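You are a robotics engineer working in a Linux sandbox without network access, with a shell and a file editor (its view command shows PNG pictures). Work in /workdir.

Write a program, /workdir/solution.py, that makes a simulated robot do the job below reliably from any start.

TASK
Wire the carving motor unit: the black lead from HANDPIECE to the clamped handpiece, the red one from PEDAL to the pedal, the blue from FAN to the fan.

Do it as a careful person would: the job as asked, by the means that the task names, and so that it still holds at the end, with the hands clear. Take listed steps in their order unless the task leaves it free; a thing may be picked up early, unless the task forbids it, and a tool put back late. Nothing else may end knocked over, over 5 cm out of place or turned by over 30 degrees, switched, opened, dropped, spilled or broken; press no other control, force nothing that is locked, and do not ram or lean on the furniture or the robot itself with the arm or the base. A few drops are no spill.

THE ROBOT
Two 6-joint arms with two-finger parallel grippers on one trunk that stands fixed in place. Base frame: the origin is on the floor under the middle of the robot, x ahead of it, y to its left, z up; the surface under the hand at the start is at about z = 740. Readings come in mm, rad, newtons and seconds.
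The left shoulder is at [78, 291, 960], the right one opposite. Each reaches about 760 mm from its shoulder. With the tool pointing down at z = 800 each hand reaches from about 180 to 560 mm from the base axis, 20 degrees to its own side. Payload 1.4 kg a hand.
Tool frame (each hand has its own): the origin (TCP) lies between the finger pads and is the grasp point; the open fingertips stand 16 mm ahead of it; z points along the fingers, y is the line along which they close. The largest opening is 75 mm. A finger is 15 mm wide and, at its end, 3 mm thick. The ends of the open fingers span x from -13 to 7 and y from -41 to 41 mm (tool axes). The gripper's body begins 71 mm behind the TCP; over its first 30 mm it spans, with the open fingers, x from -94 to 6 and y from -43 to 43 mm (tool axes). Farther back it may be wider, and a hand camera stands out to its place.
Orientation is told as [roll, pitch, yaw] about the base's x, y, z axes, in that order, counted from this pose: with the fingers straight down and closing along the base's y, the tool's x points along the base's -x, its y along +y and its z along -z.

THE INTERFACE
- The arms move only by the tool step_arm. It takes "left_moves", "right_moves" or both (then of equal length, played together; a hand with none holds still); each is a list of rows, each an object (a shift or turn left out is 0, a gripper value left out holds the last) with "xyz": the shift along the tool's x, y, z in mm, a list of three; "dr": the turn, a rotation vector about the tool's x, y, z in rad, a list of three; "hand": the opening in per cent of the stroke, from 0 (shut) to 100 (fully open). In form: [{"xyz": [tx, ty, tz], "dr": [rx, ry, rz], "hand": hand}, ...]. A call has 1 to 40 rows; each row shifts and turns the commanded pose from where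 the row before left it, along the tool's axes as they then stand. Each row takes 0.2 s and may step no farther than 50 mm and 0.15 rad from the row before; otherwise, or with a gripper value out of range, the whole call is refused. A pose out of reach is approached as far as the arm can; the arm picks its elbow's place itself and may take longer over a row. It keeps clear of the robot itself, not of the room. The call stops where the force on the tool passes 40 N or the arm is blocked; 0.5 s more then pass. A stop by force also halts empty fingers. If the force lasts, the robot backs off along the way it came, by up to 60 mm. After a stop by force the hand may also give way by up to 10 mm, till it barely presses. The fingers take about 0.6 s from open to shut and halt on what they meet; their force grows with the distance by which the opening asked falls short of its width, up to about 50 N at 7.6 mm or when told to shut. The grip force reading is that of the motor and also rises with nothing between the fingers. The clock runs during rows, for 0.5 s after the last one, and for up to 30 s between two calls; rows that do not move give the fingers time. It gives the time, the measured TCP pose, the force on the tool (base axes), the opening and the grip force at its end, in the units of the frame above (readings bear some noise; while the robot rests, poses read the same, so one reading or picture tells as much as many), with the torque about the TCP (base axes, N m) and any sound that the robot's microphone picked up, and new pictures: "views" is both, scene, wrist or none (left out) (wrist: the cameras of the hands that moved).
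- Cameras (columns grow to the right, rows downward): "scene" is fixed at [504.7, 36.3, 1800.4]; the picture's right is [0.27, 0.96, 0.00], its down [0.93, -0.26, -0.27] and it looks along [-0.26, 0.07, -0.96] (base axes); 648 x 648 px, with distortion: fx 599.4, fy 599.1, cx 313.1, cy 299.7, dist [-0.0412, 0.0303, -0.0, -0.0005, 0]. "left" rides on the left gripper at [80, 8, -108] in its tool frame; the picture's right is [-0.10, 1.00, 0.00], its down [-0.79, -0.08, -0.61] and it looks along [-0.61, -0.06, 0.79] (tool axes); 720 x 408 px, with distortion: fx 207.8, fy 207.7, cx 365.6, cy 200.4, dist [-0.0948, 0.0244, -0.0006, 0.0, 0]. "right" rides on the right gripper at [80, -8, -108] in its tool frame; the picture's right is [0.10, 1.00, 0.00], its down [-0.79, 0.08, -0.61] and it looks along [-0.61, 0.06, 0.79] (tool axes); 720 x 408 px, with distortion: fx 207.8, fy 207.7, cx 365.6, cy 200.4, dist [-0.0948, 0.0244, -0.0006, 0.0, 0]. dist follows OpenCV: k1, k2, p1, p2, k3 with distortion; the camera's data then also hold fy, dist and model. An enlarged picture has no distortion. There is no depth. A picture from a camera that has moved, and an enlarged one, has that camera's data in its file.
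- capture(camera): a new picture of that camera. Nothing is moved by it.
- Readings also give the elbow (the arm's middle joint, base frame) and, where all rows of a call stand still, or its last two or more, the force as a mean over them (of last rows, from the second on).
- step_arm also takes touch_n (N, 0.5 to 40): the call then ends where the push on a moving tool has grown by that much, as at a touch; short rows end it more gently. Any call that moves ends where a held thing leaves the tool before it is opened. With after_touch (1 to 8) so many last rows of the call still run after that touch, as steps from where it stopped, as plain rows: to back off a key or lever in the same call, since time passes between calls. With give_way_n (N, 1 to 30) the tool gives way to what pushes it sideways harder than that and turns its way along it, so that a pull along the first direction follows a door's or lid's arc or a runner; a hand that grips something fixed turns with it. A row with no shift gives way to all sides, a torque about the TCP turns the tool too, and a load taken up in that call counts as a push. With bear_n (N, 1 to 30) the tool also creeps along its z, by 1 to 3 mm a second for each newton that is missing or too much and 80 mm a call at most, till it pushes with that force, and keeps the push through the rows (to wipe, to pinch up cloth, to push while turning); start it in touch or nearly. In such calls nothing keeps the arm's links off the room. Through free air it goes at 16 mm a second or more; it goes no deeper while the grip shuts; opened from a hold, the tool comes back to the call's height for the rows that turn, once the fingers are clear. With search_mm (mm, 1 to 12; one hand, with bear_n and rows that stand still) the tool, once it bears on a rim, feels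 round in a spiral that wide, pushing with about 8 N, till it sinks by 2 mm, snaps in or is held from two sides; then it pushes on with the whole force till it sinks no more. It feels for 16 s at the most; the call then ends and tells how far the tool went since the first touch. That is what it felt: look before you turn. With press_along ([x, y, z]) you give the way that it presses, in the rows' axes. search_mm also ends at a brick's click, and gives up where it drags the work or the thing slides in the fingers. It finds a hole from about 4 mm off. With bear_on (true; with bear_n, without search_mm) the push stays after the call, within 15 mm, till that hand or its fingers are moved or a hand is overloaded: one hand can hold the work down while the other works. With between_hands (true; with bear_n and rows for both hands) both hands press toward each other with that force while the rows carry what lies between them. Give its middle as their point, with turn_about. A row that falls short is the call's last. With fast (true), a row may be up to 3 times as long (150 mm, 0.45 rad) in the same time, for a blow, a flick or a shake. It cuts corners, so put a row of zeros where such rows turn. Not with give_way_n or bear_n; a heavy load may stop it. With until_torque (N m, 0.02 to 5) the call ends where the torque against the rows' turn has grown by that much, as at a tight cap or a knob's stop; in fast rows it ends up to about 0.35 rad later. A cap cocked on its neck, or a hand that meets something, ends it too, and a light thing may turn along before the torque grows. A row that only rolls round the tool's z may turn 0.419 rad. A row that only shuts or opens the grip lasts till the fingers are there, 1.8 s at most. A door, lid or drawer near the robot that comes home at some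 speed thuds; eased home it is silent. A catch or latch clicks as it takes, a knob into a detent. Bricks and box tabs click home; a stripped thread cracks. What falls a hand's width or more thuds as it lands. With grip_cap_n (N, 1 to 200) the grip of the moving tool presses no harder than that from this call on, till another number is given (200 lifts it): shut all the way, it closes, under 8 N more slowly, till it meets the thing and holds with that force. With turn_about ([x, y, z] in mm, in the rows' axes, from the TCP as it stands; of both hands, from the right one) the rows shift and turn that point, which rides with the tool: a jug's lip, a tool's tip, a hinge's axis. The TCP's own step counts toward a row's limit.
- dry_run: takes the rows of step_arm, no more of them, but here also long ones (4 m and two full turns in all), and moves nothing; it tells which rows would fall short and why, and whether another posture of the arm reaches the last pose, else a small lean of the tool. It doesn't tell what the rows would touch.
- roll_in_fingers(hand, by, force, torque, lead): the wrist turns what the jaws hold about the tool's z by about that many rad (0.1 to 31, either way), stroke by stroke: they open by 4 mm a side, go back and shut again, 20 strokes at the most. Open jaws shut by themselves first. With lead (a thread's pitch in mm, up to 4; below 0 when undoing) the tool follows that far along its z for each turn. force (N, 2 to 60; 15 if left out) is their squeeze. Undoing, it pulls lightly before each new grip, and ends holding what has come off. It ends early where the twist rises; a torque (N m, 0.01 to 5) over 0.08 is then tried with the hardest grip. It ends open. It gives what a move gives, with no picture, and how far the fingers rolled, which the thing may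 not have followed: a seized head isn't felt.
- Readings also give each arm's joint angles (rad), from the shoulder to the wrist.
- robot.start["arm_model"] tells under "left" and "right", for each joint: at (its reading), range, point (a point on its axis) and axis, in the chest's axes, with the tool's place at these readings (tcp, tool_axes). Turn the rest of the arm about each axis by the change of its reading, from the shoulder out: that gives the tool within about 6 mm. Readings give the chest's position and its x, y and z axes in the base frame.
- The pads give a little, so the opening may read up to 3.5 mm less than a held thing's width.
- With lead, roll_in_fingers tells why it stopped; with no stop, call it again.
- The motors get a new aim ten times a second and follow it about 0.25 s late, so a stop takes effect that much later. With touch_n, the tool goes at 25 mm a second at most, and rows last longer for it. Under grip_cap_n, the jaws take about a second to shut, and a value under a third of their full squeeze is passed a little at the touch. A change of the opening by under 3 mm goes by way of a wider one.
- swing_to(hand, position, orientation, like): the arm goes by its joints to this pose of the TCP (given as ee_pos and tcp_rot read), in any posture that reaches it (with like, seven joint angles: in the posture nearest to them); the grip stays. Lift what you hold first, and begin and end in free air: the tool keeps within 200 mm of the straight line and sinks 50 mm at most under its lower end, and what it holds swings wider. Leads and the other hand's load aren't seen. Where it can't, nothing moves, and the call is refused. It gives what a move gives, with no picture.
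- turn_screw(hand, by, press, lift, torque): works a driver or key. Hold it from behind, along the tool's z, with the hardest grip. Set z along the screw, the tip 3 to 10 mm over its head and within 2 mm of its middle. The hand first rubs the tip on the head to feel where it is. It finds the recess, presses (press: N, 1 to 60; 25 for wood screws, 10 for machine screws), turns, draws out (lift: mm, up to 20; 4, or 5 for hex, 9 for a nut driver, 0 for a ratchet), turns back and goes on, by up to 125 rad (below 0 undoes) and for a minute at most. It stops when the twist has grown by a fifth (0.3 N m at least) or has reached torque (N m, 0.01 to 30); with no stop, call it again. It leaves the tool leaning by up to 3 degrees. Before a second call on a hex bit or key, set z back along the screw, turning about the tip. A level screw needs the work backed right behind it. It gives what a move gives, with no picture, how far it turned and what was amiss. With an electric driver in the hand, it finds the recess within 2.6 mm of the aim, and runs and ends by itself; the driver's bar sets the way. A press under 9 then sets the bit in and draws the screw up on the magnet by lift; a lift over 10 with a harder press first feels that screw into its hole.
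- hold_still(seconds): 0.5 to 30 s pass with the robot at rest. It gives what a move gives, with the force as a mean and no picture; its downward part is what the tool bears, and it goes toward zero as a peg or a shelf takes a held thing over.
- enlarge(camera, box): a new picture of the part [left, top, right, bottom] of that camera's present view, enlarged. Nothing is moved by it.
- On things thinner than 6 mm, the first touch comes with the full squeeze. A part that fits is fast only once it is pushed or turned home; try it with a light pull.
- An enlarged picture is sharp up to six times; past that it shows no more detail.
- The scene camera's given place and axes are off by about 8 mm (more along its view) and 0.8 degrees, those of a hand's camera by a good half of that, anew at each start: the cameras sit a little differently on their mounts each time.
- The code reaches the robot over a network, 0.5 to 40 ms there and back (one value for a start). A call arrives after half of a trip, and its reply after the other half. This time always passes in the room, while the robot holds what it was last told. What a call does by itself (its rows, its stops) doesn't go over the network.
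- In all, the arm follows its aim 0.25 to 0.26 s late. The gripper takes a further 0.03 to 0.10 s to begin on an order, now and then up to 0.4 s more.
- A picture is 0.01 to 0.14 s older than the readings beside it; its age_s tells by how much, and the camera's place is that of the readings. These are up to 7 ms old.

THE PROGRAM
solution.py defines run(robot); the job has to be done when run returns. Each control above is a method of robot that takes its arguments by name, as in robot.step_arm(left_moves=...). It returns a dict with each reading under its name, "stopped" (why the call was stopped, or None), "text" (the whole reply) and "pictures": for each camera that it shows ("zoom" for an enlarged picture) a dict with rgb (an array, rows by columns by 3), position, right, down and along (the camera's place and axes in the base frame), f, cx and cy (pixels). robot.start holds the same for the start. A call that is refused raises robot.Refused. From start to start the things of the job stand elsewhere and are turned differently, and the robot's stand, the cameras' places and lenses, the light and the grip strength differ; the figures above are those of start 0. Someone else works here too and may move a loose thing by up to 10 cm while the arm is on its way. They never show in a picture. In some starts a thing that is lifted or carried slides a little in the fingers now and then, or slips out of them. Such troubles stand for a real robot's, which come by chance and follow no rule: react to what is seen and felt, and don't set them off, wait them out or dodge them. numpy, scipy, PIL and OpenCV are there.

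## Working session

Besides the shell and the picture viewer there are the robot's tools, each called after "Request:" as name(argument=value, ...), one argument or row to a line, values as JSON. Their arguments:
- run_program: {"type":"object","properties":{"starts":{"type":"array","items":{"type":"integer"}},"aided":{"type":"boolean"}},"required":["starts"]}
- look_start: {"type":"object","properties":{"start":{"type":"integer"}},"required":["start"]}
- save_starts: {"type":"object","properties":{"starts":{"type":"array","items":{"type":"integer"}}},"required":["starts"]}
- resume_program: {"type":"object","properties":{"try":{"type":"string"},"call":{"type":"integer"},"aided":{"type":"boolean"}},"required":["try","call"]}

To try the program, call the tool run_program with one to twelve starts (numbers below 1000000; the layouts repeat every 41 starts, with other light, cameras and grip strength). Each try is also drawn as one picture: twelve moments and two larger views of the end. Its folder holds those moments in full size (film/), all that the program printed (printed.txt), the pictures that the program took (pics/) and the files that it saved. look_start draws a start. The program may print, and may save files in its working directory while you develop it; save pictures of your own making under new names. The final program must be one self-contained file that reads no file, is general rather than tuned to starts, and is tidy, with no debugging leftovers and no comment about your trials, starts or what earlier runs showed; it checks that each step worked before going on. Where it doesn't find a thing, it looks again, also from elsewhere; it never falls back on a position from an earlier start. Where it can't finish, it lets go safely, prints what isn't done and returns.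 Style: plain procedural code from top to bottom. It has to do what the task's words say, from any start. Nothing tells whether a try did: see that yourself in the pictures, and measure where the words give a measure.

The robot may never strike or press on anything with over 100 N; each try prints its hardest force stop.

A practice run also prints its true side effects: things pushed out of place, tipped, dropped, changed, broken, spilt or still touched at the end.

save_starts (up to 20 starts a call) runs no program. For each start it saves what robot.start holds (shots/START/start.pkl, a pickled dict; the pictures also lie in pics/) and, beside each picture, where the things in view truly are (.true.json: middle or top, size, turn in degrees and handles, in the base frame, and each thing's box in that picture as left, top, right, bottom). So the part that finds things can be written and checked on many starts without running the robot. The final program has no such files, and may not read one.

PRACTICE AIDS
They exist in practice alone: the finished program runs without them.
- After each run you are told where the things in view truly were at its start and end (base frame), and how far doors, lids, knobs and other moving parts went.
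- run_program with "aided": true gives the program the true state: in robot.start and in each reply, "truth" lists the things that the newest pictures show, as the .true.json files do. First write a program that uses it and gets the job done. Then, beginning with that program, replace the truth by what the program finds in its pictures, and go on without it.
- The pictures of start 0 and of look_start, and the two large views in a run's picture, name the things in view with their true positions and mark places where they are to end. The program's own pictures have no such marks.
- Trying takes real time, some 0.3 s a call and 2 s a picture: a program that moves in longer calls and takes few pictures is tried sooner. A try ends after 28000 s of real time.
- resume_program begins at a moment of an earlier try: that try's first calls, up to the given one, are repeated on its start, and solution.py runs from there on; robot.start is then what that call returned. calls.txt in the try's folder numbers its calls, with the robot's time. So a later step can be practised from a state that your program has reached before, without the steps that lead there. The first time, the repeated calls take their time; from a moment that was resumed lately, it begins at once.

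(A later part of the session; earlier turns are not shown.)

```bash
cd /workdir && cat src/a_base.py
```

```text
"""Wire the carving motor unit: black to the handpiece, red to the pedal, blue to the fan.

The arms first calibrate themselves on the room's straight edges, their own fingertips and the
sockets.  Then, plug by plug: map the bench, grip a plug with the hand leaning back (after laying
it elsewhere if need be), aim it by the hand camera and press it in until it snaps.
Lengths are in mm.  The bench frame has x toward the devices and z up.
"""
import itertools

import cv2
import numpy as np
from scipy import ndimage
from scipy.optimize import least_squares
from scipy.spatial import cKDTree
from scipy.spatial.transform import Rotation

SIDE = {"left": 1, "right": -1}
OTHER = {"left": "right", "right": "left"}
X, Y, Z = np.eye(3)
BENCH = 740.0

# The job, and the measures of its things.
LEADS = {"black": ("HANDPIECE", "handpiece"), "red": ("PEDAL", "pedal"), "blue": ("FAN", "fan")}
ORDER = [name for pair in LEADS.values() for name in pair]
SOCKET_HEIGHT = {"HANDPIECE": 41.0, "PEDAL": 41.0, "FAN": 41.0, "handpiece": 46.0, "pedal": 25.0, "fan": 32.5}
PLUG_HALF = np.array([15.0, 7.5, 7.5])
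PIN = 10.0
LEAD_REACH = 370.0
LEAD_HANG = 475.0

# The robot.
JOINTS = [0, 1, 3, 4, 5, 6]
FINGERS_DOWN = np.diag([-1.0, 1.0, -1.0])
STROKE = 75.0
OPEN = 28.0
TIP_X, TIP_Z = 7.0, 16.0
GRIP_HEIGHT = 5.5
SHOULDER_SLAB = ([-200, -420, 600], [163, 420, 850])
FRICTION_LAG = np.array([0.008, 0.015, 0.014, 0.013, 0.011, 0.011])
STIFFNESS = 1000 * np.array([80, 80, 80, 13, 10, 10])
# Expected size of an arm's errors: joint zeros, camera place, camera turn, base turn, base place.
ERROR_SPREAD = np.r_[np.radians([1.5, 1.5, 1.5, 4, 4, 4]), [3] * 3, np.radians([0.4] * 3 + [1] * 3), [5] * 3]

# The way of working.
NOSE_UP = 2.0
STEEPEST = 57.0
CARRY = BENCH + 140
VIEW_SHIFTS = [(0, 0, 0), (-20, 60, 0), (15, -60, 15)]
SIGHTING_PLACES = [(-20, 27, 32), (-20, -27, 32), (-35, 40, 55), (-35, -40, 55)]
AIMS = [(1, 1), (1, 4.5), (-2, 1), (4, 1), (1, -2.5)]
PRESSES = [(4, 0), (8, 0), (12, 0), (15, 0), (15, 5), (17, 10), (19, 5), (19, -4)]
# Depths and forces that pull a plug out; the last ones press it home again if it doesn't come.
PULLS = [(-50, 0), (-25, -11), (-15, -16), (-15, -21), (0, 0), (3, 17), (0, 0)]
SNAG = 18.0
ROUNDS = 24

state = {}


# ---------------------------------------------------------------- kinematics

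def turn(vector):
    return Rotation.from_rotvec(vector).as_matrix()


def turn_vector(matrix):
    return Rotation.from_matrix(matrix).as_rotvec()


def unit(vector):
    return vector / np.linalg.norm(vector, axis=-1, keepdims=True)


def heading(yaw):
    return np.array([np.cos(np.radians(yaw)), np.sin(np.radians(yaw)), 0.0])


def bearing(vector):
    return np.degrees(np.arctan2(vector[..., 1], vector[..., 0]))


def attitude(lean, yaw=0.0, roll=0.0):
    """Tool axes with the fingers raised by lean toward the heading yaw, rolled about it (degrees)."""
    angles = np.stack(np.broadcast_arrays(-lean, roll, yaw), -1)
    return Rotation.from_euler("yxz", angles, degrees=True).as_matrix() @ FINGERS_DOWN


def chain(hand, angles, errors=None):
    """TCP, tool axes, joint points and joint axes for rows of joint readings."""
    model = state["model"][hand]
    errors = state["errors"][hand] if errors is None else errors
    angles = np.atleast_2d(angles) + errors[:6] - model["at"]
    base = turn(errors[12:15])
    axes = np.tile(base, (len(angles), 1, 1))
    shift = np.tile(model["point"][0] - base @ model["point"][0] + errors[15:18], (len(angles), 1))
    points, directions = [], []
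    for point, direction, angle in zip(model["point"], model["axis"], angles.T[:, :, None, None]):
        points.append(axes @ point + shift)
        directions.append(axes @ direction)
        cross = np.cross(np.eye(3), direction)
        axes = axes @ (np.eye(3) + np.sin(angle) * cross + (1 - np.cos(angle)) * (cross @ cross))
        shift = points[-1] - axes @ point
    return axes @ model["tcp"] + shift, axes @ model["tool"], np.stack(points, 1), np.stack(directions, 1)


def jacobian(tcp, points, directions):
    return np.concatenate([np.cross(directions, tcp[:, None] - points), directions], 2).transpose(0, 2, 1)


def postures(hand, places, attitudes):
    """Joint readings nearest to the given tool poses, and whether each pose is reached."""
    model = state["model"][hand]
    places, attitudes = np.reshape(places, (-1, 3)), np.reshape(attitudes, (-1, 3, 3))
    low, high = (model["range"] + [0.06, -0.06]).T
    away = places - model["point"][0]
    angles = np.tile([0.0, 0.4, 2.0, 0.5, 1.57, 0.0], (len(places), 1))
    angles[:, 0] = np.arctan2(away[:, 1], away[:, 0]) * model["axis"][0][2]
    weight = np.r_[[0.01] * 3, [1.0] * 3]
    free = np.ones_like(angles)
    for _ in range(30):
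        tcp, axes, points, directions = chain(hand, angles)
        miss = np.c_[places - tcp, turn_vector(attitudes @ axes.transpose(0, 2, 1))] * weight
        if np.abs(miss).max() < 1e-4:
            break
        slope = jacobian(tcp, points, directions) * weight[:, None]
        pull = np.einsum("nij,ni->nj", slope, miss)
        free = ~((angles <= low) & (pull < 0) | (angles >= high) & (pull > 0))
        slope = slope * free[:, None]
        step = np.linalg.solve(slope.transpose(0, 2, 1) @ slope + 0.003 * np.eye(6), (pull * free)[..., None])[..., 0]
        angles = np.clip(angles + step / np.maximum(1, np.abs(step).max(1, keepdims=True) / 0.4), low, high)
    return angles, np.abs(miss).max(1) < 0.005


def tool_pose(hand):
    tcp, axes, _, _ = chain(hand, state["angles"][hand])
    return tcp[0], axes[0]


def read_pose(hand):
    reply = state["reply"]
    return np.array(reply[hand + "_ee_pos"]), Rotation.from_euler("xyz", reply[hand + "_tcp_rot"]).as_matrix() @ FINGERS_DOWN


def mount(hand, errors=None):
    """Place and axes of the hand's camera in the tool frame."""
    errors = state["errors"][hand] if errors is None else errors
    place, axes = state["mount"][hand]
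    return place + errors[6:9], turn(errors[9:12]) @ axes


def camera_poses(hand, angles, errors=None):
    tcp, axes, _, _ = chain(hand, angles, errors)
    place, camera = mount(hand, errors)
    return tcp + axes @ place, axes @ camera


def tip_depth(axes, gap):
    """How far the lowest corner of the fingertips lies under the TCP."""
    return np.abs(axes[..., 2, :]) @ [TIP_X, gap / 2 + 2, TIP_Z]


# ---------------------------------------------------------------- clearance

def hand_spheres(gap):
    """Spheres (x, y, z, radius in the tool frame) that outline the fingers, gripper and camera."""
    spheres = []
    for side in (1, -1):
        rear = [(7, 3, 16), (7, 9, -8), (7, 22, -45), (7, 23, -62)]
        middle = [(-7, 3, 16), (-15, 9, -8), (-45, 22, -60)]
        for edge in (rear, middle, np.linspace((-13, 3, 16), (-94, 12, -55), 5)):
            for a, b in zip(edge, edge[1:]):
                spheres += [(x, side * (gap / 2 + y), z, 0) for x, y, z in np.linspace(a, b, 4)]
        spheres += [(x, side * 37, -77, 7) for x in np.linspace(2, -84, 6)]
    spheres += [(-42, 0, z, 33) for z in (-110, -135, -165)] + [(-74, 0, -100, 20), (-74, 0, -125, 20)]
    spheres += [(x, 0, -118, 12) for x in (10, 35, 60)] + [(93, y, -118, 16) for y in (-8, 8)]
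    return np.array(spheres, float)


def clearance(hand, angles, gap, boxes):
    """For each posture, the least distance from the hand and wrist to the boxes (low, high)."""
    tcp, axes, points, directions = chain(hand, angles)
    spheres = hand_spheres(gap)
    wrist = tcp + axes @ [-43.0, 0.0, -166.0]
    outward = directions[:, 4] * SIDE[hand]
    arm = [wrist + outward * 45, wrist + outward * 62, points[:, 3], points[:, 3] * 0.75 + points[:, 2] * 0.25]
    centres = np.concatenate([tcp[:, None] + spheres[:, :3] @ axes.transpose(0, 2, 1), np.stack(arm, 1)], 1)
    radii = np.r_[spheres[:, 3], 36, 34, 48, 42]
    least = np.full(len(tcp), 1000.0)
    for low, high in boxes:
        beyond = np.maximum(low - centres, centres - high)
        distance = np.linalg.norm(np.maximum(beyond, 0), axis=2) + np.minimum(beyond.max(2), 0)
        least = np.minimum(least, (distance - radii).min(1))
    return least


def device_boxes():
    """The devices with their trays, placed by their sockets."""
    sockets = state["sockets"]
    if len(sockets) < 6:
        return []
    middle = np.mean([sockets[pair[0]] for pair in LEADS.values()], axis=0)
    shapes = [(middle, 0, 125, -115, 115, 120), (middle, 35, 90, -80, -20, 136), (middle, -11, 125, -127, 127, 3),
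              (sockets["fan"], -2, 110, -40, 110, 194), (sockets["fan"], -11, 110, -52, 122, 3),
              (sockets["pedal"], 0, 135, -45, 45, 50), (sockets["pedal"], -11, 135, -57, 57, 3),
              (sockets["handpiece"], 45, 160, -20, 20, 66), (sockets["handpiece"], 22, 160, -40, 40, 12),
              (sockets["handpiece"], 13, 160, -50, 50, 3)]
    boxes = [([at[0] + near, at[1] + right, BENCH - 20], [at[0] + far, at[1] + left, BENCH + top])
             for at, near, far, right, left, top in shapes]
    return boxes + [(sockets["handpiece"] - [0, 14, 14], sockets["handpiece"] + [150, 14, 14])]


def obstacles():
    """What the hands keep clear of: the robot's shelf, the devices, and the plugs in them with their raised cable ends."""
    filled = [state["sockets"][name] for name in state["plugged"]]
    return ([SHOULDER_SLAB] + device_boxes() + [(at - [42, 9, 9], at + [0, 9, 9]) for at in filled]
            + [(at - [85, 6, 50], at + [0, 6, 0]) for at in filled])


# ---------------------------------------------------------------- motion

def note(reply):
    state["reply"] = reply
    state["sounds"] += str(reply.get("heard", ""))
    for hand in SIDE:
        state["angles"][hand] = np.array(reply[hand + "_joint angles"])[JOINTS]
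    return reply


def finger_gap(hand):
    return state["reply"][hand + "_finger_gap"]


def step(hand, rows, **options):
    """One call of step_arm.  False if it ended early or fell short."""
    reply = note(state["robot"].step_arm(**{hand + "_moves": rows}, **options))
    upset = SIDE if reply["stopped"] else [hand] if "out of reach" in reply["text"] else []
    for each in upset:
        state["aim"][each], state["command"][each], state["aim_known"][each] = read_pose(each), state["angles"][each], False
    return not upset


def command(hand, path, gap=None, rest=2, **options):
    """Command the joint postures of the path, one row each, then let the arm settle."""
    rows = []
    place, axes = state["aim"][hand]
    for goal, goal_axes in zip(*chain(hand, path, np.zeros(18))[:2]):
        spin = turn_vector(axes.T @ goal_axes)
        parts = int(max(np.linalg.norm(goal - place) / 49, np.linalg.norm(spin) / 0.148)) + 1
        for _ in range(parts):
            rows.append({"xyz": (axes.T @ (goal - place) / parts).tolist(), "dr": (spin / parts).tolist()})
            axes = axes @ turn(spin / parts)
        place = goal
    if gap is not None:
        rows[0]["hand"] = 100 * gap / STROKE
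    rows += [{}] * rest
    state["aim"][hand] = place, axes
    state["command"][hand] = path[-1]
    return all(step(hand, rows[first:first + 40], **options) for first in range(0, len(rows), 40))


def follow(hand, path, **options):
    """Go through the postures, commanding each joint ahead by the lag that its friction causes."""
    lag = state["lag"][hand]
    drift, led = np.zeros(6), []
    for before, angles in zip(np.vstack([state["angles"][hand], path]), path):
        drift = np.clip(drift + (angles - before) / 0.005, -1, 1)
        led.append(angles + drift * np.where(drift > 0, lag[0], lag[1]))
    travelled = np.abs(path[-1] - state["angles"][hand])
    arrived = command(hand, np.array(led), **options)
    if arrived and tool_pose(hand)[0][2] > BENCH + 25:
        seen = np.clip((led[-1] - state["angles"][hand]) * drift, 0, 0.05)
        for way, moved in enumerate((drift == 1, drift == -1)):
            lag[way] += 0.25 * (seen - lag[way]) * (moved & (travelled > 0.03))
    return arrived


def line_path(hand, poses, pace):
    """Postures along straight lines through the poses, about pace apart and easing at the end."""
    places = np.array([tool_pose(hand)[0]] + [place for place, _ in poses])
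    attitudes = np.array([tool_pose(hand)[1]] + [axes for _, axes in poses])
    spins = turn_vector(attitudes[1:] @ attitudes[:-1].transpose(0, 2, 1))
    lengths = np.maximum(np.linalg.norm(np.diff(places, axis=0), axis=1) / pace, np.linalg.norm(spins, axis=1) / 0.125)
    marks = np.r_[0, np.cumsum(lengths + 1e-6)]
    left = np.r_[np.arange(0.75, marks[-1], 1.0)[::-1], min(0.2, marks[-1] / 2), 0]
    along = np.interp(marks[-1] - left, marks, np.arange(len(marks)))
    leg = np.minimum(along.astype(int), len(spins) - 1)
    share = (along - leg)[:, None]
    return postures(hand, places[leg] * (1 - share) + places[leg + 1] * share, turn(spins[leg] * share) @ attitudes[leg])[0]


def move(hand, place, axes, pace=20, **options):
    return follow(hand, line_path(hand, [(place, axes)], pace), **options)


def travel(hand, place, axes, floor=BENCH + 90, pace=40, gap=None, **options):
    """Go to a pose by the lowest clear way that crosses the bench no lower than floor."""
    start, start_axes = tool_pose(hand)
    if np.linalg.norm(place - start) < 8 and np.linalg.norm(turn_vector(axes @ start_axes.T)) < 0.05 and gap is None:
        return True
    width = max(finger_gap(hand), gap or 0)
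    best = None
    for rise, back in itertools.product((0, 30, 70, 120), (0, 40, -40, 90)):
        over = [np.r_[end[:2], max(end[2], floor + rise)] for end in (start, place)]
        poses = [(over[0], start_axes), (over[0] - back * X, start_axes), (over[1] - back * X, axes), (over[1], axes)]
        path = line_path(hand, poses + [(place, axes)], pace)
        room = clearance(hand, np.vstack([state["angles"][hand], (path[1:] + path[:-1]) / 2, path]), width, obstacles())
        spare = room.min() - min(15, room[0] - 1, room[-1] - 1)
        if best is None or spare > best[0]:
            best = spare, path
        if spare >= 0:
            break
    arrived = follow(hand, best[1], gap=gap, **options)
    if not state["aim_known"][hand] and clearance(hand, state["angles"][hand], width, obstacles())[0] > 25:
        renew_aim(hand)
    return arrived


def carry(hand, place, axes, pace):
    """Take a plug to a pose, the higher the farther it goes, so that its cable doesn't shove the other plug."""
    distance = np.linalg.norm((place - tool_pose(hand)[0])[:2])
    travel(hand, place, axes, floor=min(CARRY, BENCH + 30 + 0.55 * distance), pace=pace)


def tip_height(hand):
    tcp, axes = tool_pose(hand)
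    return tcp[2] - tip_depth(axes, 2 * PLUG_HALF[1]) - BENCH


def touch_down(hand, place, axes):
    """Lower the hand by small steps, from just over place, till the fingertips rest lightly on something."""
    move(hand, place + 4 * Z, axes, pace=6)
    path, _ = postures(hand, place + np.outer(np.arange(4, -21, -3), Z), [axes] * 9)
    path += state["command"][hand] - path[0]
    for higher, lower in zip(path, path[1:]):
        before = tip_height(hand)
        if not command(hand, [lower], rest=1):
            return bool(state["reply"]["stopped"])
        if before - tip_height(hand) < 1.3:
            return command(hand, [higher], rest=0)
    return False


def renew_aim(hand):
    """Make the commanded pose known again by swinging to where the hand is."""
    reply, pose = state["reply"], read_pose(hand)
    try:
        note(state["robot"].swing_to(hand=hand, position=reply[hand + "_ee_pos"], orientation=reply[hand + "_tcp_rot"]))
    except state["robot"].Refused:
        return
    state["aim"][hand], state["aim_known"][hand] = pose, True


def set_gap(hand, gap):
    for _ in range(3):
        step(hand, [{"hand": 100 * gap / STROKE}, {}, {}])
        if not state["reply"]["stopped"]:
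            break
    return finger_gap(hand)


def park(hand):
    travel(hand, np.array([265.0, SIDE[hand] * 420, BENCH + 235]), attitude(5))


# ---------------------------------------------------------------- pictures

def to_pixels(picture, points):
    """Pixels of points given in the camera's axes."""
    depth = np.maximum(points[..., 2], 1e-3)
    x, y = points[..., 0] / depth, points[..., 1] / depth
    k1, k2, p1, p2, k3 = picture.get("dist", np.zeros(5))
    r2 = x * x + y * y
    gain = 1 + r2 * (k1 + r2 * (k2 + r2 * k3))
    x, y = x * gain + 2 * p1 * x * y + p2 * (r2 + 2 * x * x), y * gain + p1 * (r2 + 2 * y * y) + 2 * p2 * x * y
    return np.stack([x * picture["f"] + picture["cx"], y * picture.get("fy", picture["f"]) + picture["cy"]], -1)


def to_rays(picture, pixels):
    matrix = np.array([[picture["f"], 0, picture["cx"]], [0, picture.get("fy", picture["f"]), picture["cy"]], [0, 0, 1]])
    flat = cv2.undistortPointsIter(np.array(pixels, float).reshape(-1, 1, 2), matrix, picture.get("dist"), None, None,
                                   (cv2.TERM_CRITERIA_COUNT, 40, 0))[:, 0]
    return unit(np.c_[flat, np.ones(len(flat))])


def shoot(hand, points=None):
    """A picture from the hand's camera: the whole view, or enlarged on the given points."""
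    if points is None:
        picture = state["robot"].capture(camera=hand)["pictures"][hand]
    else:
        lens = state["lens"][hand]
        size = np.array(lens["rgb"].shape[1::-1])
        place, axes = camera_poses(hand, state["angles"][hand])
        pixels = np.clip(to_pixels(lens, (np.asarray(points) - place[0]) @ axes[0]), 0, size)
        half = size * np.clip((np.ptp(pixels, axis=0) / size).max(), 1 / 6, 0.7) / 2
        middle = np.clip((pixels.min(0) + pixels.max(0)) / 2, half, size - half)
        box = [int(edge) for edge in np.r_[middle - half, middle + half]]
        picture = state["robot"].enlarge(camera=hand, box=box)["pictures"]["zoom"]
    return dict(picture, hand=hand, angles=state["angles"][hand])


def corners(middle, half):
    return middle + np.array(list(itertools.product((-1, 1), repeat=3))) * half


def viewpoint(picture):
    place, axes = camera_poses(picture["hand"], picture["angles"])
    return place[0], axes[0]


def grid(origin, down, rows, across, columns):
    return origin + np.asarray(rows)[:, None, None] * down + np.asarray(columns)[None, :, None] * across


def sample(picture, points, camera=None):
    """The picture's colours at a grid of points, and which of the points it shows."""
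    place, axes = camera or viewpoint(picture)
    pixels = np.clip(to_pixels(picture, (points - place) @ axes), -9, 9999).astype(np.float32)
    shown = ((pixels > 0) & (pixels < np.array(picture["rgb"].shape[1::-1]) - 1)).all(-1)
    colours = cv2.remap(picture["rgb"], pixels, None, cv2.INTER_LINEAR, borderMode=cv2.BORDER_REPLICATE)
    return colours.astype(np.float32), shown
```

```bash
cd /workdir && cat src/b_calib.py src/c_sockets.py src/d_plugs.py
```

```text
# ---------------------------------------------------------------- calibration

def note_edges(hand):
    """Record the straight edges in view; most run along an axis of the bench frame."""
    picture = shoot(hand)
    grey = (255 * (cv2.cvtColor(picture["rgb"], cv2.COLOR_RGB2GRAY) / 255) ** 0.7).astype(np.uint8)
    segments = cv2.createLineSegmentDetector().detect(grey)[0]
    if segments is None:
        return
    starts, ends = segments[:, 0, :2], segments[:, 0, 2:]
    lengths = np.linalg.norm(ends - starts, axis=1)
    middles = (starts + ends) / 2 - [picture["cx"], picture["cy"]]
    on_gripper = (middles[:, 1] > -35) & (np.abs(middles[:, 0]) < 150)
    keep = ~on_gripper & (lengths > 14)
    if keep.any():
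        normals = unit(np.cross(to_rays(picture, starts[keep]), to_rays(picture, ends[keep])))
        state["edges"][hand].append((picture["angles"], normals, np.hypot(0.006, 0.35 / lengths[keep])))


def note_fingertips(hand):
    """Record where the camera sees its own open fingertips, dark against the wall."""
    half = finger_gap(hand) / 2 + 1.3
    tcp, axes = tool_pose(hand)
    picture = shoot(hand, tcp + corners([TIP_X, 0, TIP_Z], [0, half + 20, 25]) @ axes.T)
    camera = mount(hand)
    for side in (1, -1):
        tip = np.array([TIP_X, side * half, TIP_Z])
        points = grid(tip, camera[1][:, 1], np.arange(-15, 15, 0.2), Y, np.arange(-15, 15, 0.2))
        grey = cv2.GaussianBlur(sample(picture, points, camera)[0].mean(2), (0, 0), 1)
        labels, _ = ndimage.label(grey < (np.percentile(grey[-5:], 5) + np.median(grey)) / 2)
        finger = (labels == labels[-1, grey[-1].argmin()]) & (labels > 0)
        rows, columns = np.nonzero(finger)
        if len(rows) and rows.min() > 0 and finger[rows.min():rows.min() + 6].sum(1).max() < 30:
            seen = points[rows.min(), int(round(columns[rows < rows.min() + 6].mean()))]
            state["tips"][hand].append((tip, unit(seen - camera[0]) @ camera[1]))


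def misfit(hand, errors, sockets, edges):
    """How badly the arm's errors and the socket places explain what this hand saw and touched."""
    parts = [errors / ERROR_SPREAD]
    angles, index, normals, directions, weights = edges
    _, axes = camera_poses(hand, angles, errors)
    parts.append(np.einsum("ni,nij,nj->n", directions, axes[index], normals) * weights)
    place, camera = mount(hand, errors)
    parts += [(unit(tip - place) - camera @ ray) / 0.002 for tip, ray in state["tips"][hand]]
    if state["sightings"][hand]:
        names, angles, rays = zip(*state["sightings"][hand])
        places, axes = camera_poses(hand, np.array(angles), errors)
        away = np.array([sockets[name] for name in names]) - places
        reach = np.linalg.norm(away, axis=1, keepdims=True)
        parts.append(((away - reach * np.einsum("nij,nj->ni", axes, rays)) / (0.3 + 0.003 * reach)).ravel())
    for angles, gap in state["touches"][hand]:
        tcp, axes, _, _ = chain(hand, angles, errors)
        parts.append(tcp[:, 2] - tip_depth(axes, gap) - BENCH)
    return np.concatenate(parts)


def matched_edges(hand, slack):
    """Give each recorded edge the bench axis it best runs along, and a weight."""
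    angles, normals, spreads = zip(*state["edges"][hand])
    index = np.repeat(np.arange(len(angles)), [len(part) for part in normals])
    normals, spread = np.vstack(normals), np.hypot(np.concatenate(spreads), slack)
    off = np.abs(np.einsum("nij,nj->ni", camera_poses(hand, np.array(angles))[1][index], normals))
    weights = 0.5 / spread / (1 + (off.min(1) / spread / 1.5) ** 2)
    return np.array(angles), index, normals, np.eye(3)[off.argmin(1)], weights


def calibrate(slacks=(0,)):
    """Fit both arms' errors and the socket places to all that was recorded."""
    names = list(state["sockets"])
    heights = [BENCH + SOCKET_HEIGHT[name] for name in names]

    def unpack(values):
        return dict(zip(SIDE, values[:36].reshape(2, 18) * ERROR_SPREAD)), dict(zip(names, values[36:].reshape(-1, 3)))

    def residuals(values, edges):
        errors, sockets = unpack(values)
        return np.concatenate([misfit(hand, errors[hand], sockets, edges[hand]) for hand in SIDE]
                              + [(values[38::3] - heights) / 1.0])

    for slack in slacks:
        values = np.concatenate([state["errors"][hand] / ERROR_SPREAD for hand in SIDE] + list(state["sockets"].values()))
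        edges = {hand: matched_edges(hand, slack) for hand in SIDE}
        fit = least_squares(residuals, values, args=(edges,), loss="soft_l1", f_scale=2, max_nfev=40, ftol=1e-4)
        state["errors"], state["sockets"] = unpack(fit.x)


def look_round(hand):
    """Let the hand see its fingertips and the room's edges from several postures."""
    side = SIDE[hand]
    travel(hand, np.array([330, side * 130, BENCH + 240]), attitude(55), gap=STROKE)
    note_fingertips(hand)
    travel(hand, np.array([300, side * 80, BENCH + 170]), attitude(35, -side * 80), gap=OPEN)
    note_edges(hand)
    travel(hand, np.array([300, side * 380, BENCH + 190]), attitude(22, side * 65))
    note_edges(hand)
    park(hand)
    note_edges(hand)


def touch_bench(hand):
    """Feel the bench's height with the fingertips at a spot that is free of leads."""
    low, high = state["bench"]
    spots = grid(BENCH * Z, X, np.arange(low[0] + 30, high[0], 15), Y, np.arange(low[1] + 40, high[1] - 40, 20)).reshape(-1, 3)
    axes = attitude(25)
    places = spots - axes @ [TIP_X, 0, TIP_Z]
    merit = np.minimum(room_from_leads(spots), 35) - np.abs(spots[:, 1] - SIDE[hand] * 120) / 30
    merit[~usable(hand, places, np.tile(axes, (len(spots), 1, 1)), 15)] = -np.inf
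    if np.isfinite(merit.max()):
        place = places[merit.argmax()]
        park(OTHER[hand])
        travel(hand, place + 20 * Z, axes, gap=OPEN)
        if touch_down(hand, place + 4 * Z, axes):
            state["touches"][hand].append((state["angles"][hand], finger_gap(hand)))
    calibrate()


# ---------------------------------------------------------------- sockets

def ring_mean(image, inner, outer):
    """Mean over a ring (radii in pixels) round each pixel."""
    span = np.arange(-int(outer), int(outer) + 1)
    radius = np.hypot(span[:, None], span)
    kernel = ((radius >= inner) & (radius <= outer)).astype(np.float32)
    return cv2.filter2D(image, -1, kernel / kernel.sum())


def find_holes(picture, middle, half_width, half_height, cell):
    """Dark holes in even surroundings on the upright plane through middle, best first: (score, place, kind)."""
    points = grid(middle, Z, np.arange(-half_height - 14, half_height + 14, cell),
                  Y, np.arange(-half_width - 14, half_width + 14, cell))
    colours, shown = sample(picture, points)
    grey = colours[..., :2].mean(2)
    around = ring_mean(grey, 5 / cell, 8.3 / cell)
    uneven = np.sqrt(np.maximum(ring_mean(cv2.blur(grey, (3, 3)) ** 2, 5 / cell, 8.3 / cell) - around ** 2, 0))
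    darkness = around - ring_mean(grey, 0, 2.6 / cell)
    score = darkness / (uneven + 0.04 * around + 0.5) * (ring_mean(shown.astype(np.float32), 0, 12 / cell) > 0.99)
    edge = int(14 / cell)
    peaks = (score > 3) & (score == ndimage.maximum_filter(score, edge))
    holes = []
    for row, column in np.argwhere(peaks[edge:-edge, edge:-edge]) + edge:
        near = np.s_[row - edge:row + edge + 1, column - edge:column + edge + 1]
        radius = np.linalg.norm(points[near] - points[row, column], axis=2)
        weights = np.clip((around[row, column] - grey[near]) / darkness[row, column], 0.3, 0.7) - 0.3
        place = np.average(points[near][radius < 4.5], axis=0, weights=weights[radius < 4.5])
        red, _, blue = colours[near][(radius > 5) & (radius < 8)].mean(0)
        ringed = np.median(grey[near][(radius > 11.7) & (radius < 13)]) < 0.82 * around[row, column]
        holes.append((score[row, column], place, "fan" if blue < 0.3 * red else "ring" if ringed else "handpiece"))
    return sorted(holes, key=lambda hole: -hole[0])


def sweep_for_sockets(picture):
    """The sockets in a picture, each placed where its ray comes down to a socket's height."""
    eye, _ = viewpoint(picture)
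    found = []
    for x in np.arange(eye[0] + 140, eye[0] + 480, 28):
        for _, seen, kind in find_holes(picture, np.array([x, eye[1], BENCH + 35]), 300, 26, 0.7):
            place = eye + (seen - eye) * (BENCH + SOCKET_HEIGHT.get(kind, 35) - eye[2]) / (seen[2] - eye[2])
            found += [hole for hole in find_holes(picture, place, 3, 3, 0.35)[:1] if hole[2] == kind]
    found.sort(key=lambda hole: -hole[0])
    return [(*hole, picture) for index, hole in enumerate(found)
            if all(abs(hole[1][1] - better[1][1]) > 25 for better in found[:index])]


def label_ink(picture, socket):
    """How much lettering stands over a socket of the unit; it grows with the length of the word."""
    grey = sample(picture, grid(socket, Z, np.arange(17, 35, 0.5), Y, np.arange(-32, 32, 0.5)))[0].mean(2)
    return (cv2.morphologyEx(grey, cv2.MORPH_TOPHAT, np.ones((9, 9))) > 0.35 * np.median(grey)).any(0).mean()


def name_sockets(holes):
    """Group the holes of several pictures into the six sockets, by name; None unless all are there."""
    groups = []
    for hole in sorted(holes, key=lambda hole: -hole[0]):
        same = [group for group in groups if (np.abs(group[0][1] - hole[1])[:2] < [60, 32]).all()]
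        same[0].append(hole) if same else groups.append([hole])
    groups.sort(key=lambda group: -sum(hole[0] for hole in group))
    kinds = {kind: [group for group in groups if group[0][2] == kind] for kind in ("ring", "fan", "handpiece")}
    if len(kinds["ring"]) < 4 or not kinds["fan"] or not kinds["handpiece"]:
        return None
    middle = np.median([group[0][1][1] for group in kinds["ring"][:4]])
    *panel, pedal = sorted(kinds["ring"][:4], key=lambda group: abs(group[0][1][1] - middle))
    panel.sort(key=lambda group: np.median([label_ink(picture, place) for _, place, _, picture in group]))
    words = sorted((pair[0] for pair in LEADS.values()), key=len)
    return dict(zip(words, panel), pedal=pedal, fan=kinds["fan"][0], handpiece=kinds["handpiece"][0])


def note_sighting(name, picture, place):
    eye, axes = viewpoint(picture)
    state["sightings"][picture["hand"]].append((name, picture["angles"], unit(place - eye) @ axes))


def sight_socket(hand, name, tip, axes):
    """Look at a socket past the held plug, from both sides; where this hand finds it, or None."""
    sightings = state["sightings"][hand]
    first = len(sightings)
    for number, offset in enumerate(SIGHTING_PLACES):
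        if number == 2 and len(sightings) > first or not holds_plug(hand):
            break
        carry(hand, state["sockets"][name] + offset - axes @ tip, axes, pace=25)
        picture = shoot(hand, corners(state["sockets"][name], [0, 35, 35]))
        for _, place, _ in find_holes(picture, state["sockets"][name], 14, 14, 0.3)[:1]:
            note_sighting(name, picture, place)
    if len(sightings) == first:
        return None
    calibrate()
    _, angles, rays = zip(*sightings[first:])
    eyes, cameras = camera_poses(hand, np.array(angles))
    rays = np.einsum("nij,nj->ni", cameras, rays)
    return np.mean(eyes + rays * (state["sockets"][name][0] - eyes[:, :1]) / rays[:, :1], axis=0)


def survey_sockets(shift):
    """Look along the row of devices with each hand and place the six sockets; False if one isn't found."""
    pictures = []
    for hand, side in SIDE.items():
        for y in (30, 190, 350):
            travel(hand, np.array([312, side * y, BENCH + 170]) + shift, attitude(42), gap=OPEN)
            note_edges(hand)
            pictures.append(shoot(hand, corners([480, side * y, BENCH + 40], [110, 170, 30])))
        park(hand)
    state.update(sockets={}, sightings={hand: [] for hand in SIDE})
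    calibrate((0.08, 0.05, 0.03, 0.015, 0.005, 0))
    named = name_sockets([hole for picture in pictures for hole in sweep_for_sockets(picture)])
    if named is None:
        return False
    for name, holes in named.items():
        state["sockets"][name] = holes[0][1]
        for _, place, _, picture in holes:
            note_sighting(name, picture, place)
    calibrate((0, 0))
    return True


# ---------------------------------------------------------------- leads and plugs

def bench_view(picture, low, high, cell, height=PLUG_HALF[2]):
    """The picture laid on the bench between two corners: its points, and masks of wood and of each lead."""
    points = grid((BENCH + height) * Z, X, np.arange(low[0], high[0], cell), Y, np.arange(low[1], high[1], cell))
    colours, shown = sample(picture, points)
    eye, axes = viewpoint(picture)
    rays = (points - eye) @ axes
    shown &= (rays[..., 1] < -0.15 * rays[..., 2]) | (np.abs(rays[..., 0]) > 0.75 * rays[..., 2])
    shown &= ~at_devices(points, -5)
    bench = shown & on_bench(points)
    view = {"points": points, "cell": cell, "eye": eye, "shown": shown}
    if bench.sum() < 100:
        return dict(view, **{name: bench & False for name in ("wood", *LEADS)})
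    tint = (cv2.GaussianBlur(colours, (0, 0), 0.7) + 2) / np.median(colours[bench] + 2, axis=0)
    view["wood"] = shown & (np.abs(np.log(tint / tint[..., :1])) < [1, 0.15, 0.25]).all(2) & (tint[..., 0] > 0.5)
    weight = (view["wood"] & bench)[..., None].astype(np.float32)
    window = (int(50 / cell),) * 2
    red, green, blue = (tint * (cv2.blur(weight, window)[..., None] + 0.02) / (cv2.blur(tint * weight, window) + 0.02)).transpose(2, 0, 1)
    shown &= on_bench(points, -2)
    view["red"] = shown & (green < 0.75) & (red > 1.3 * green)
    view["blue"] = shown & (red < 0.75) & (blue - red > 0.45)
    bluish = cv2.dilate(view["blue"].astype(np.uint8), disc(2 / cell)).astype(bool)
    dark = (red < 0.62) & (blue > 1.2 * red) | (red < 0.56) & ~at_devices(points, 11) & on_bench(points, 2)
    view["black"] = shown & dark & ~bluish & ~view["red"]
    for colour in LEADS:
        labels, _ = ndimage.label(cv2.morphologyEx(view[colour].astype(np.uint8), cv2.MORPH_OPEN, disc(1 / cell)))
        view[colour] = (labels > 0) & (np.bincount(labels.ravel())[labels] > 40 / cell ** 2)
    return view


def at_devices(points, margin):
    """Which points lie in the row of devices, its front moved out by margin."""
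    return np.any([(points[..., 0] > low[0] - margin) & (points[..., 1] > low[1] - 26) & (points[..., 1] < high[1] + 26)
                   for low, high in device_boxes() if low[2] < BENCH], axis=0)


def on_bench(points, margin=0):
    low, high = state["bench"]
    return ((points[..., :2] > low + margin) & (points[..., :2] < high - margin)).all(-1)


def plug_pattern(view, middle, yaw):
    """What a plug should look like in the view: positive on its outline's inside, negative just outside."""
    reach = int(42 / view["cell"])
    axes = np.array([heading(yaw), heading(yaw + 90), Z])

    def outline(points):
        rays = middle + points @ axes - view["eye"]
        flat = view["eye"] + rays * (middle[2] - view["eye"][2]) / rays[:, 2:] - middle
        hull = cv2.convexHull(np.round((flat[:, 1::-1] / view["cell"] + reach) * 16).astype(np.int32))
        return cv2.fillConvexPoly(np.zeros((2 * reach + 1,) * 2, np.uint8), hull, 1, shift=4)

    body = outline(np.vstack([corners(0, PLUG_HALF - 2 + 2 * axis) for axis in np.eye(3)]))
    tail = outline(corners(-22 * X, [8, 2, 2])) & ~body
    band = cv2.dilate(body | outline(corners(22 * X, [4, 1, 1])), disc(4 / view["cell"]))
    band &= ~body & ~outline(corners(-22 * X, [8, 4, 4]))
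    return ((body + tail) / (body + tail).sum() - band / band.sum()).astype(np.float32)


def disc(radius):
    return cv2.getStructuringElement(cv2.MORPH_ELLIPSE, (2 * int(radius) + 1,) * 2)


def find_plugs(view, colour):
    """The plugs of a colour that lie in the view, best first."""
    others = np.any([view[other] for other in LEADS if other != colour], axis=0) | ~view["shown"]
    edge = int(56 / view["cell"])
    evidence = np.pad(view[colour] + 0.3 * others, edge, constant_values=0.3).astype(np.float32)
    filled = ring_mean(view[colour].astype(np.float32), 0, 9 / view["cell"])
    filled = cv2.GaussianBlur(filled, (0, 0), 3 / view["cell"])
    plugs = []
    for _ in range(8):
        row, column = np.unravel_index(filled.argmax(), filled.shape)
        if filled[row, column] < 0.45:
            break
        cv2.circle(filled, (int(column), int(row)), int(20 / view["cell"]), 0, -1)
        middle, patch = view["points"][row, column], evidence[row:row + 2 * edge + 1, column:column + 2 * edge + 1]

        def fit(yaw):
            scores = cv2.matchTemplate(patch, plug_pattern(view, middle, yaw), cv2.TM_CCORR)
            shift = (np.array(np.unravel_index(scores.argmax(), scores.shape)) - len(scores) // 2) * view["cell"]
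            return {"colour": colour, "score": scores.max(), "middle": middle + np.r_[shift, 0], "yaw": yaw}

        rough = max(map(fit, range(-180, 180, 12)), key=lambda plug: plug["score"])
        yaws = rough["yaw"] + np.arange(-12, 13, 1.5)
        scores = ndimage.gaussian_filter1d([fit(yaw)["score"] for yaw in yaws], 1.5, mode="nearest")
        plugs.append(fit(yaws[scores.argmax()]))
    return distinct([plug for plug in plugs if plug["score"] > 0.55])


def distinct(plugs):
    plugs = sorted(plugs, key=lambda plug: -plug["score"])
    return [plug for index, plug in enumerate(plugs)
            if all(np.linalg.norm(plug["middle"] - better["middle"]) > 22 for better in plugs[:index])]


def measure_bench(views):
    """The corners of the wooden bench top in front of the devices."""
    wood = np.any([view["wood"] for view in views], axis=0)
    spans = []
    for axis in (1, 0):
        counts = ndimage.median_filter(wood.sum(axis), 9)
        labels, _ = ndimage.label(counts > 0.4 * counts.max())
        spans.append(np.flatnonzero(labels == np.bincount(labels)[1:].argmax() + 1)[[0, -1]])
    low, high = views[0]["points"][tuple(spans)][:, :2]
    return low + 4, np.array([state["bench"][1][0], high[1] - 4])


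def note_view(view):
    """Bring the map of the leads up to date where the view shows the bench; give the loose plugs in it."""
    plugs = []
    for colour in LEADS:
        old = state["map"][colour]
        cells = (old - view["points"][0, 0, :2]).T / view["cell"]
        hidden = ndimage.map_coordinates(view["shown"].astype(np.uint8), cells, order=0) == 0
        thin = np.s_[::round(2 / view["cell"]), ::round(2 / view["cell"])]
        state["map"][colour] = np.vstack([old[hidden], view["points"][thin][view[colour][thin]][:, :2]])
        plugs += find_plugs(view, colour)
    seated = [state["sockets"][name] - 20 * X - view["eye"] for name in state["plugged"]]
    return [plug for plug in plugs
            if all(np.linalg.norm(np.cross(unit(plug["middle"] - view["eye"]), ray)) > 14 for ray in seated)]


def look_near(hand, plug, reach=60):
    """Look closely at where a plug should lie; how it lies, or None."""
    colour, middle = plug["colour"], plug["middle"]
    picture = shoot(hand, corners(middle, [reach, reach, 0]))
    seen = note_view(bench_view(picture, middle - 1.5 * reach, middle + 1.5 * reach, 0.5))
    seen = [other for other in seen if other["colour"] == colour and np.linalg.norm(other["middle"] - middle) < reach]
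    return min(seen, key=lambda other: np.linalg.norm(other["middle"] - middle) - 100 * other["score"], default=None)


def map_bench(shift=(0, 0, 0)):
    """Look down on the bench with each hand: which sockets are still filled, and the loose plugs by colour."""
    sockets = np.array(list(state["sockets"].values()))
    low, high = sockets.min(0) - [260, 220, 0], sockets.max(0) + [0, 260, 0]
    pictures = []
    for hand in sorted(SIDE, key=lambda hand: tool_pose(hand)[0][2]):
        middle = np.array([np.median(sockets[:, 0]) - 105, (low[1] + high[1]) / 2 + SIDE[hand] * 200, BENCH])
        travel(hand, middle + [-58, 0, 235] + shift, attitude(15, SIDE[hand] * 5))
        pictures.append(shoot(hand, corners(middle, [120, 270, 0])))
    if "bench" not in state:
        state["bench"] = low[:2] + [130, 220], high[:2] + [100, -260]
        state["bench"] = measure_bench([bench_view(picture, low, high, 1) for picture in pictures])
    for name, picture in itertools.product(sorted(state["plugged"]), pictures):
        if any(score > 5 for score, _, _ in find_holes(picture, state["sockets"][name], 8, 8, 0.5)):
            state["plugged"].pop(name, None)
    plugs = []
    for picture in pictures:
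        view = bench_view(picture, low, high, 1)
        plugs += [dict(plug, score=plug["score"] - abs(plug["middle"][1] - view["eye"][1]) / 2000) for plug in note_view(view)]
    return {colour: distinct([plug for plug in plugs if plug["colour"] == colour])[:len(pair - state["plugged"].keys())]
            for colour, pair in LEADS.items()}
```

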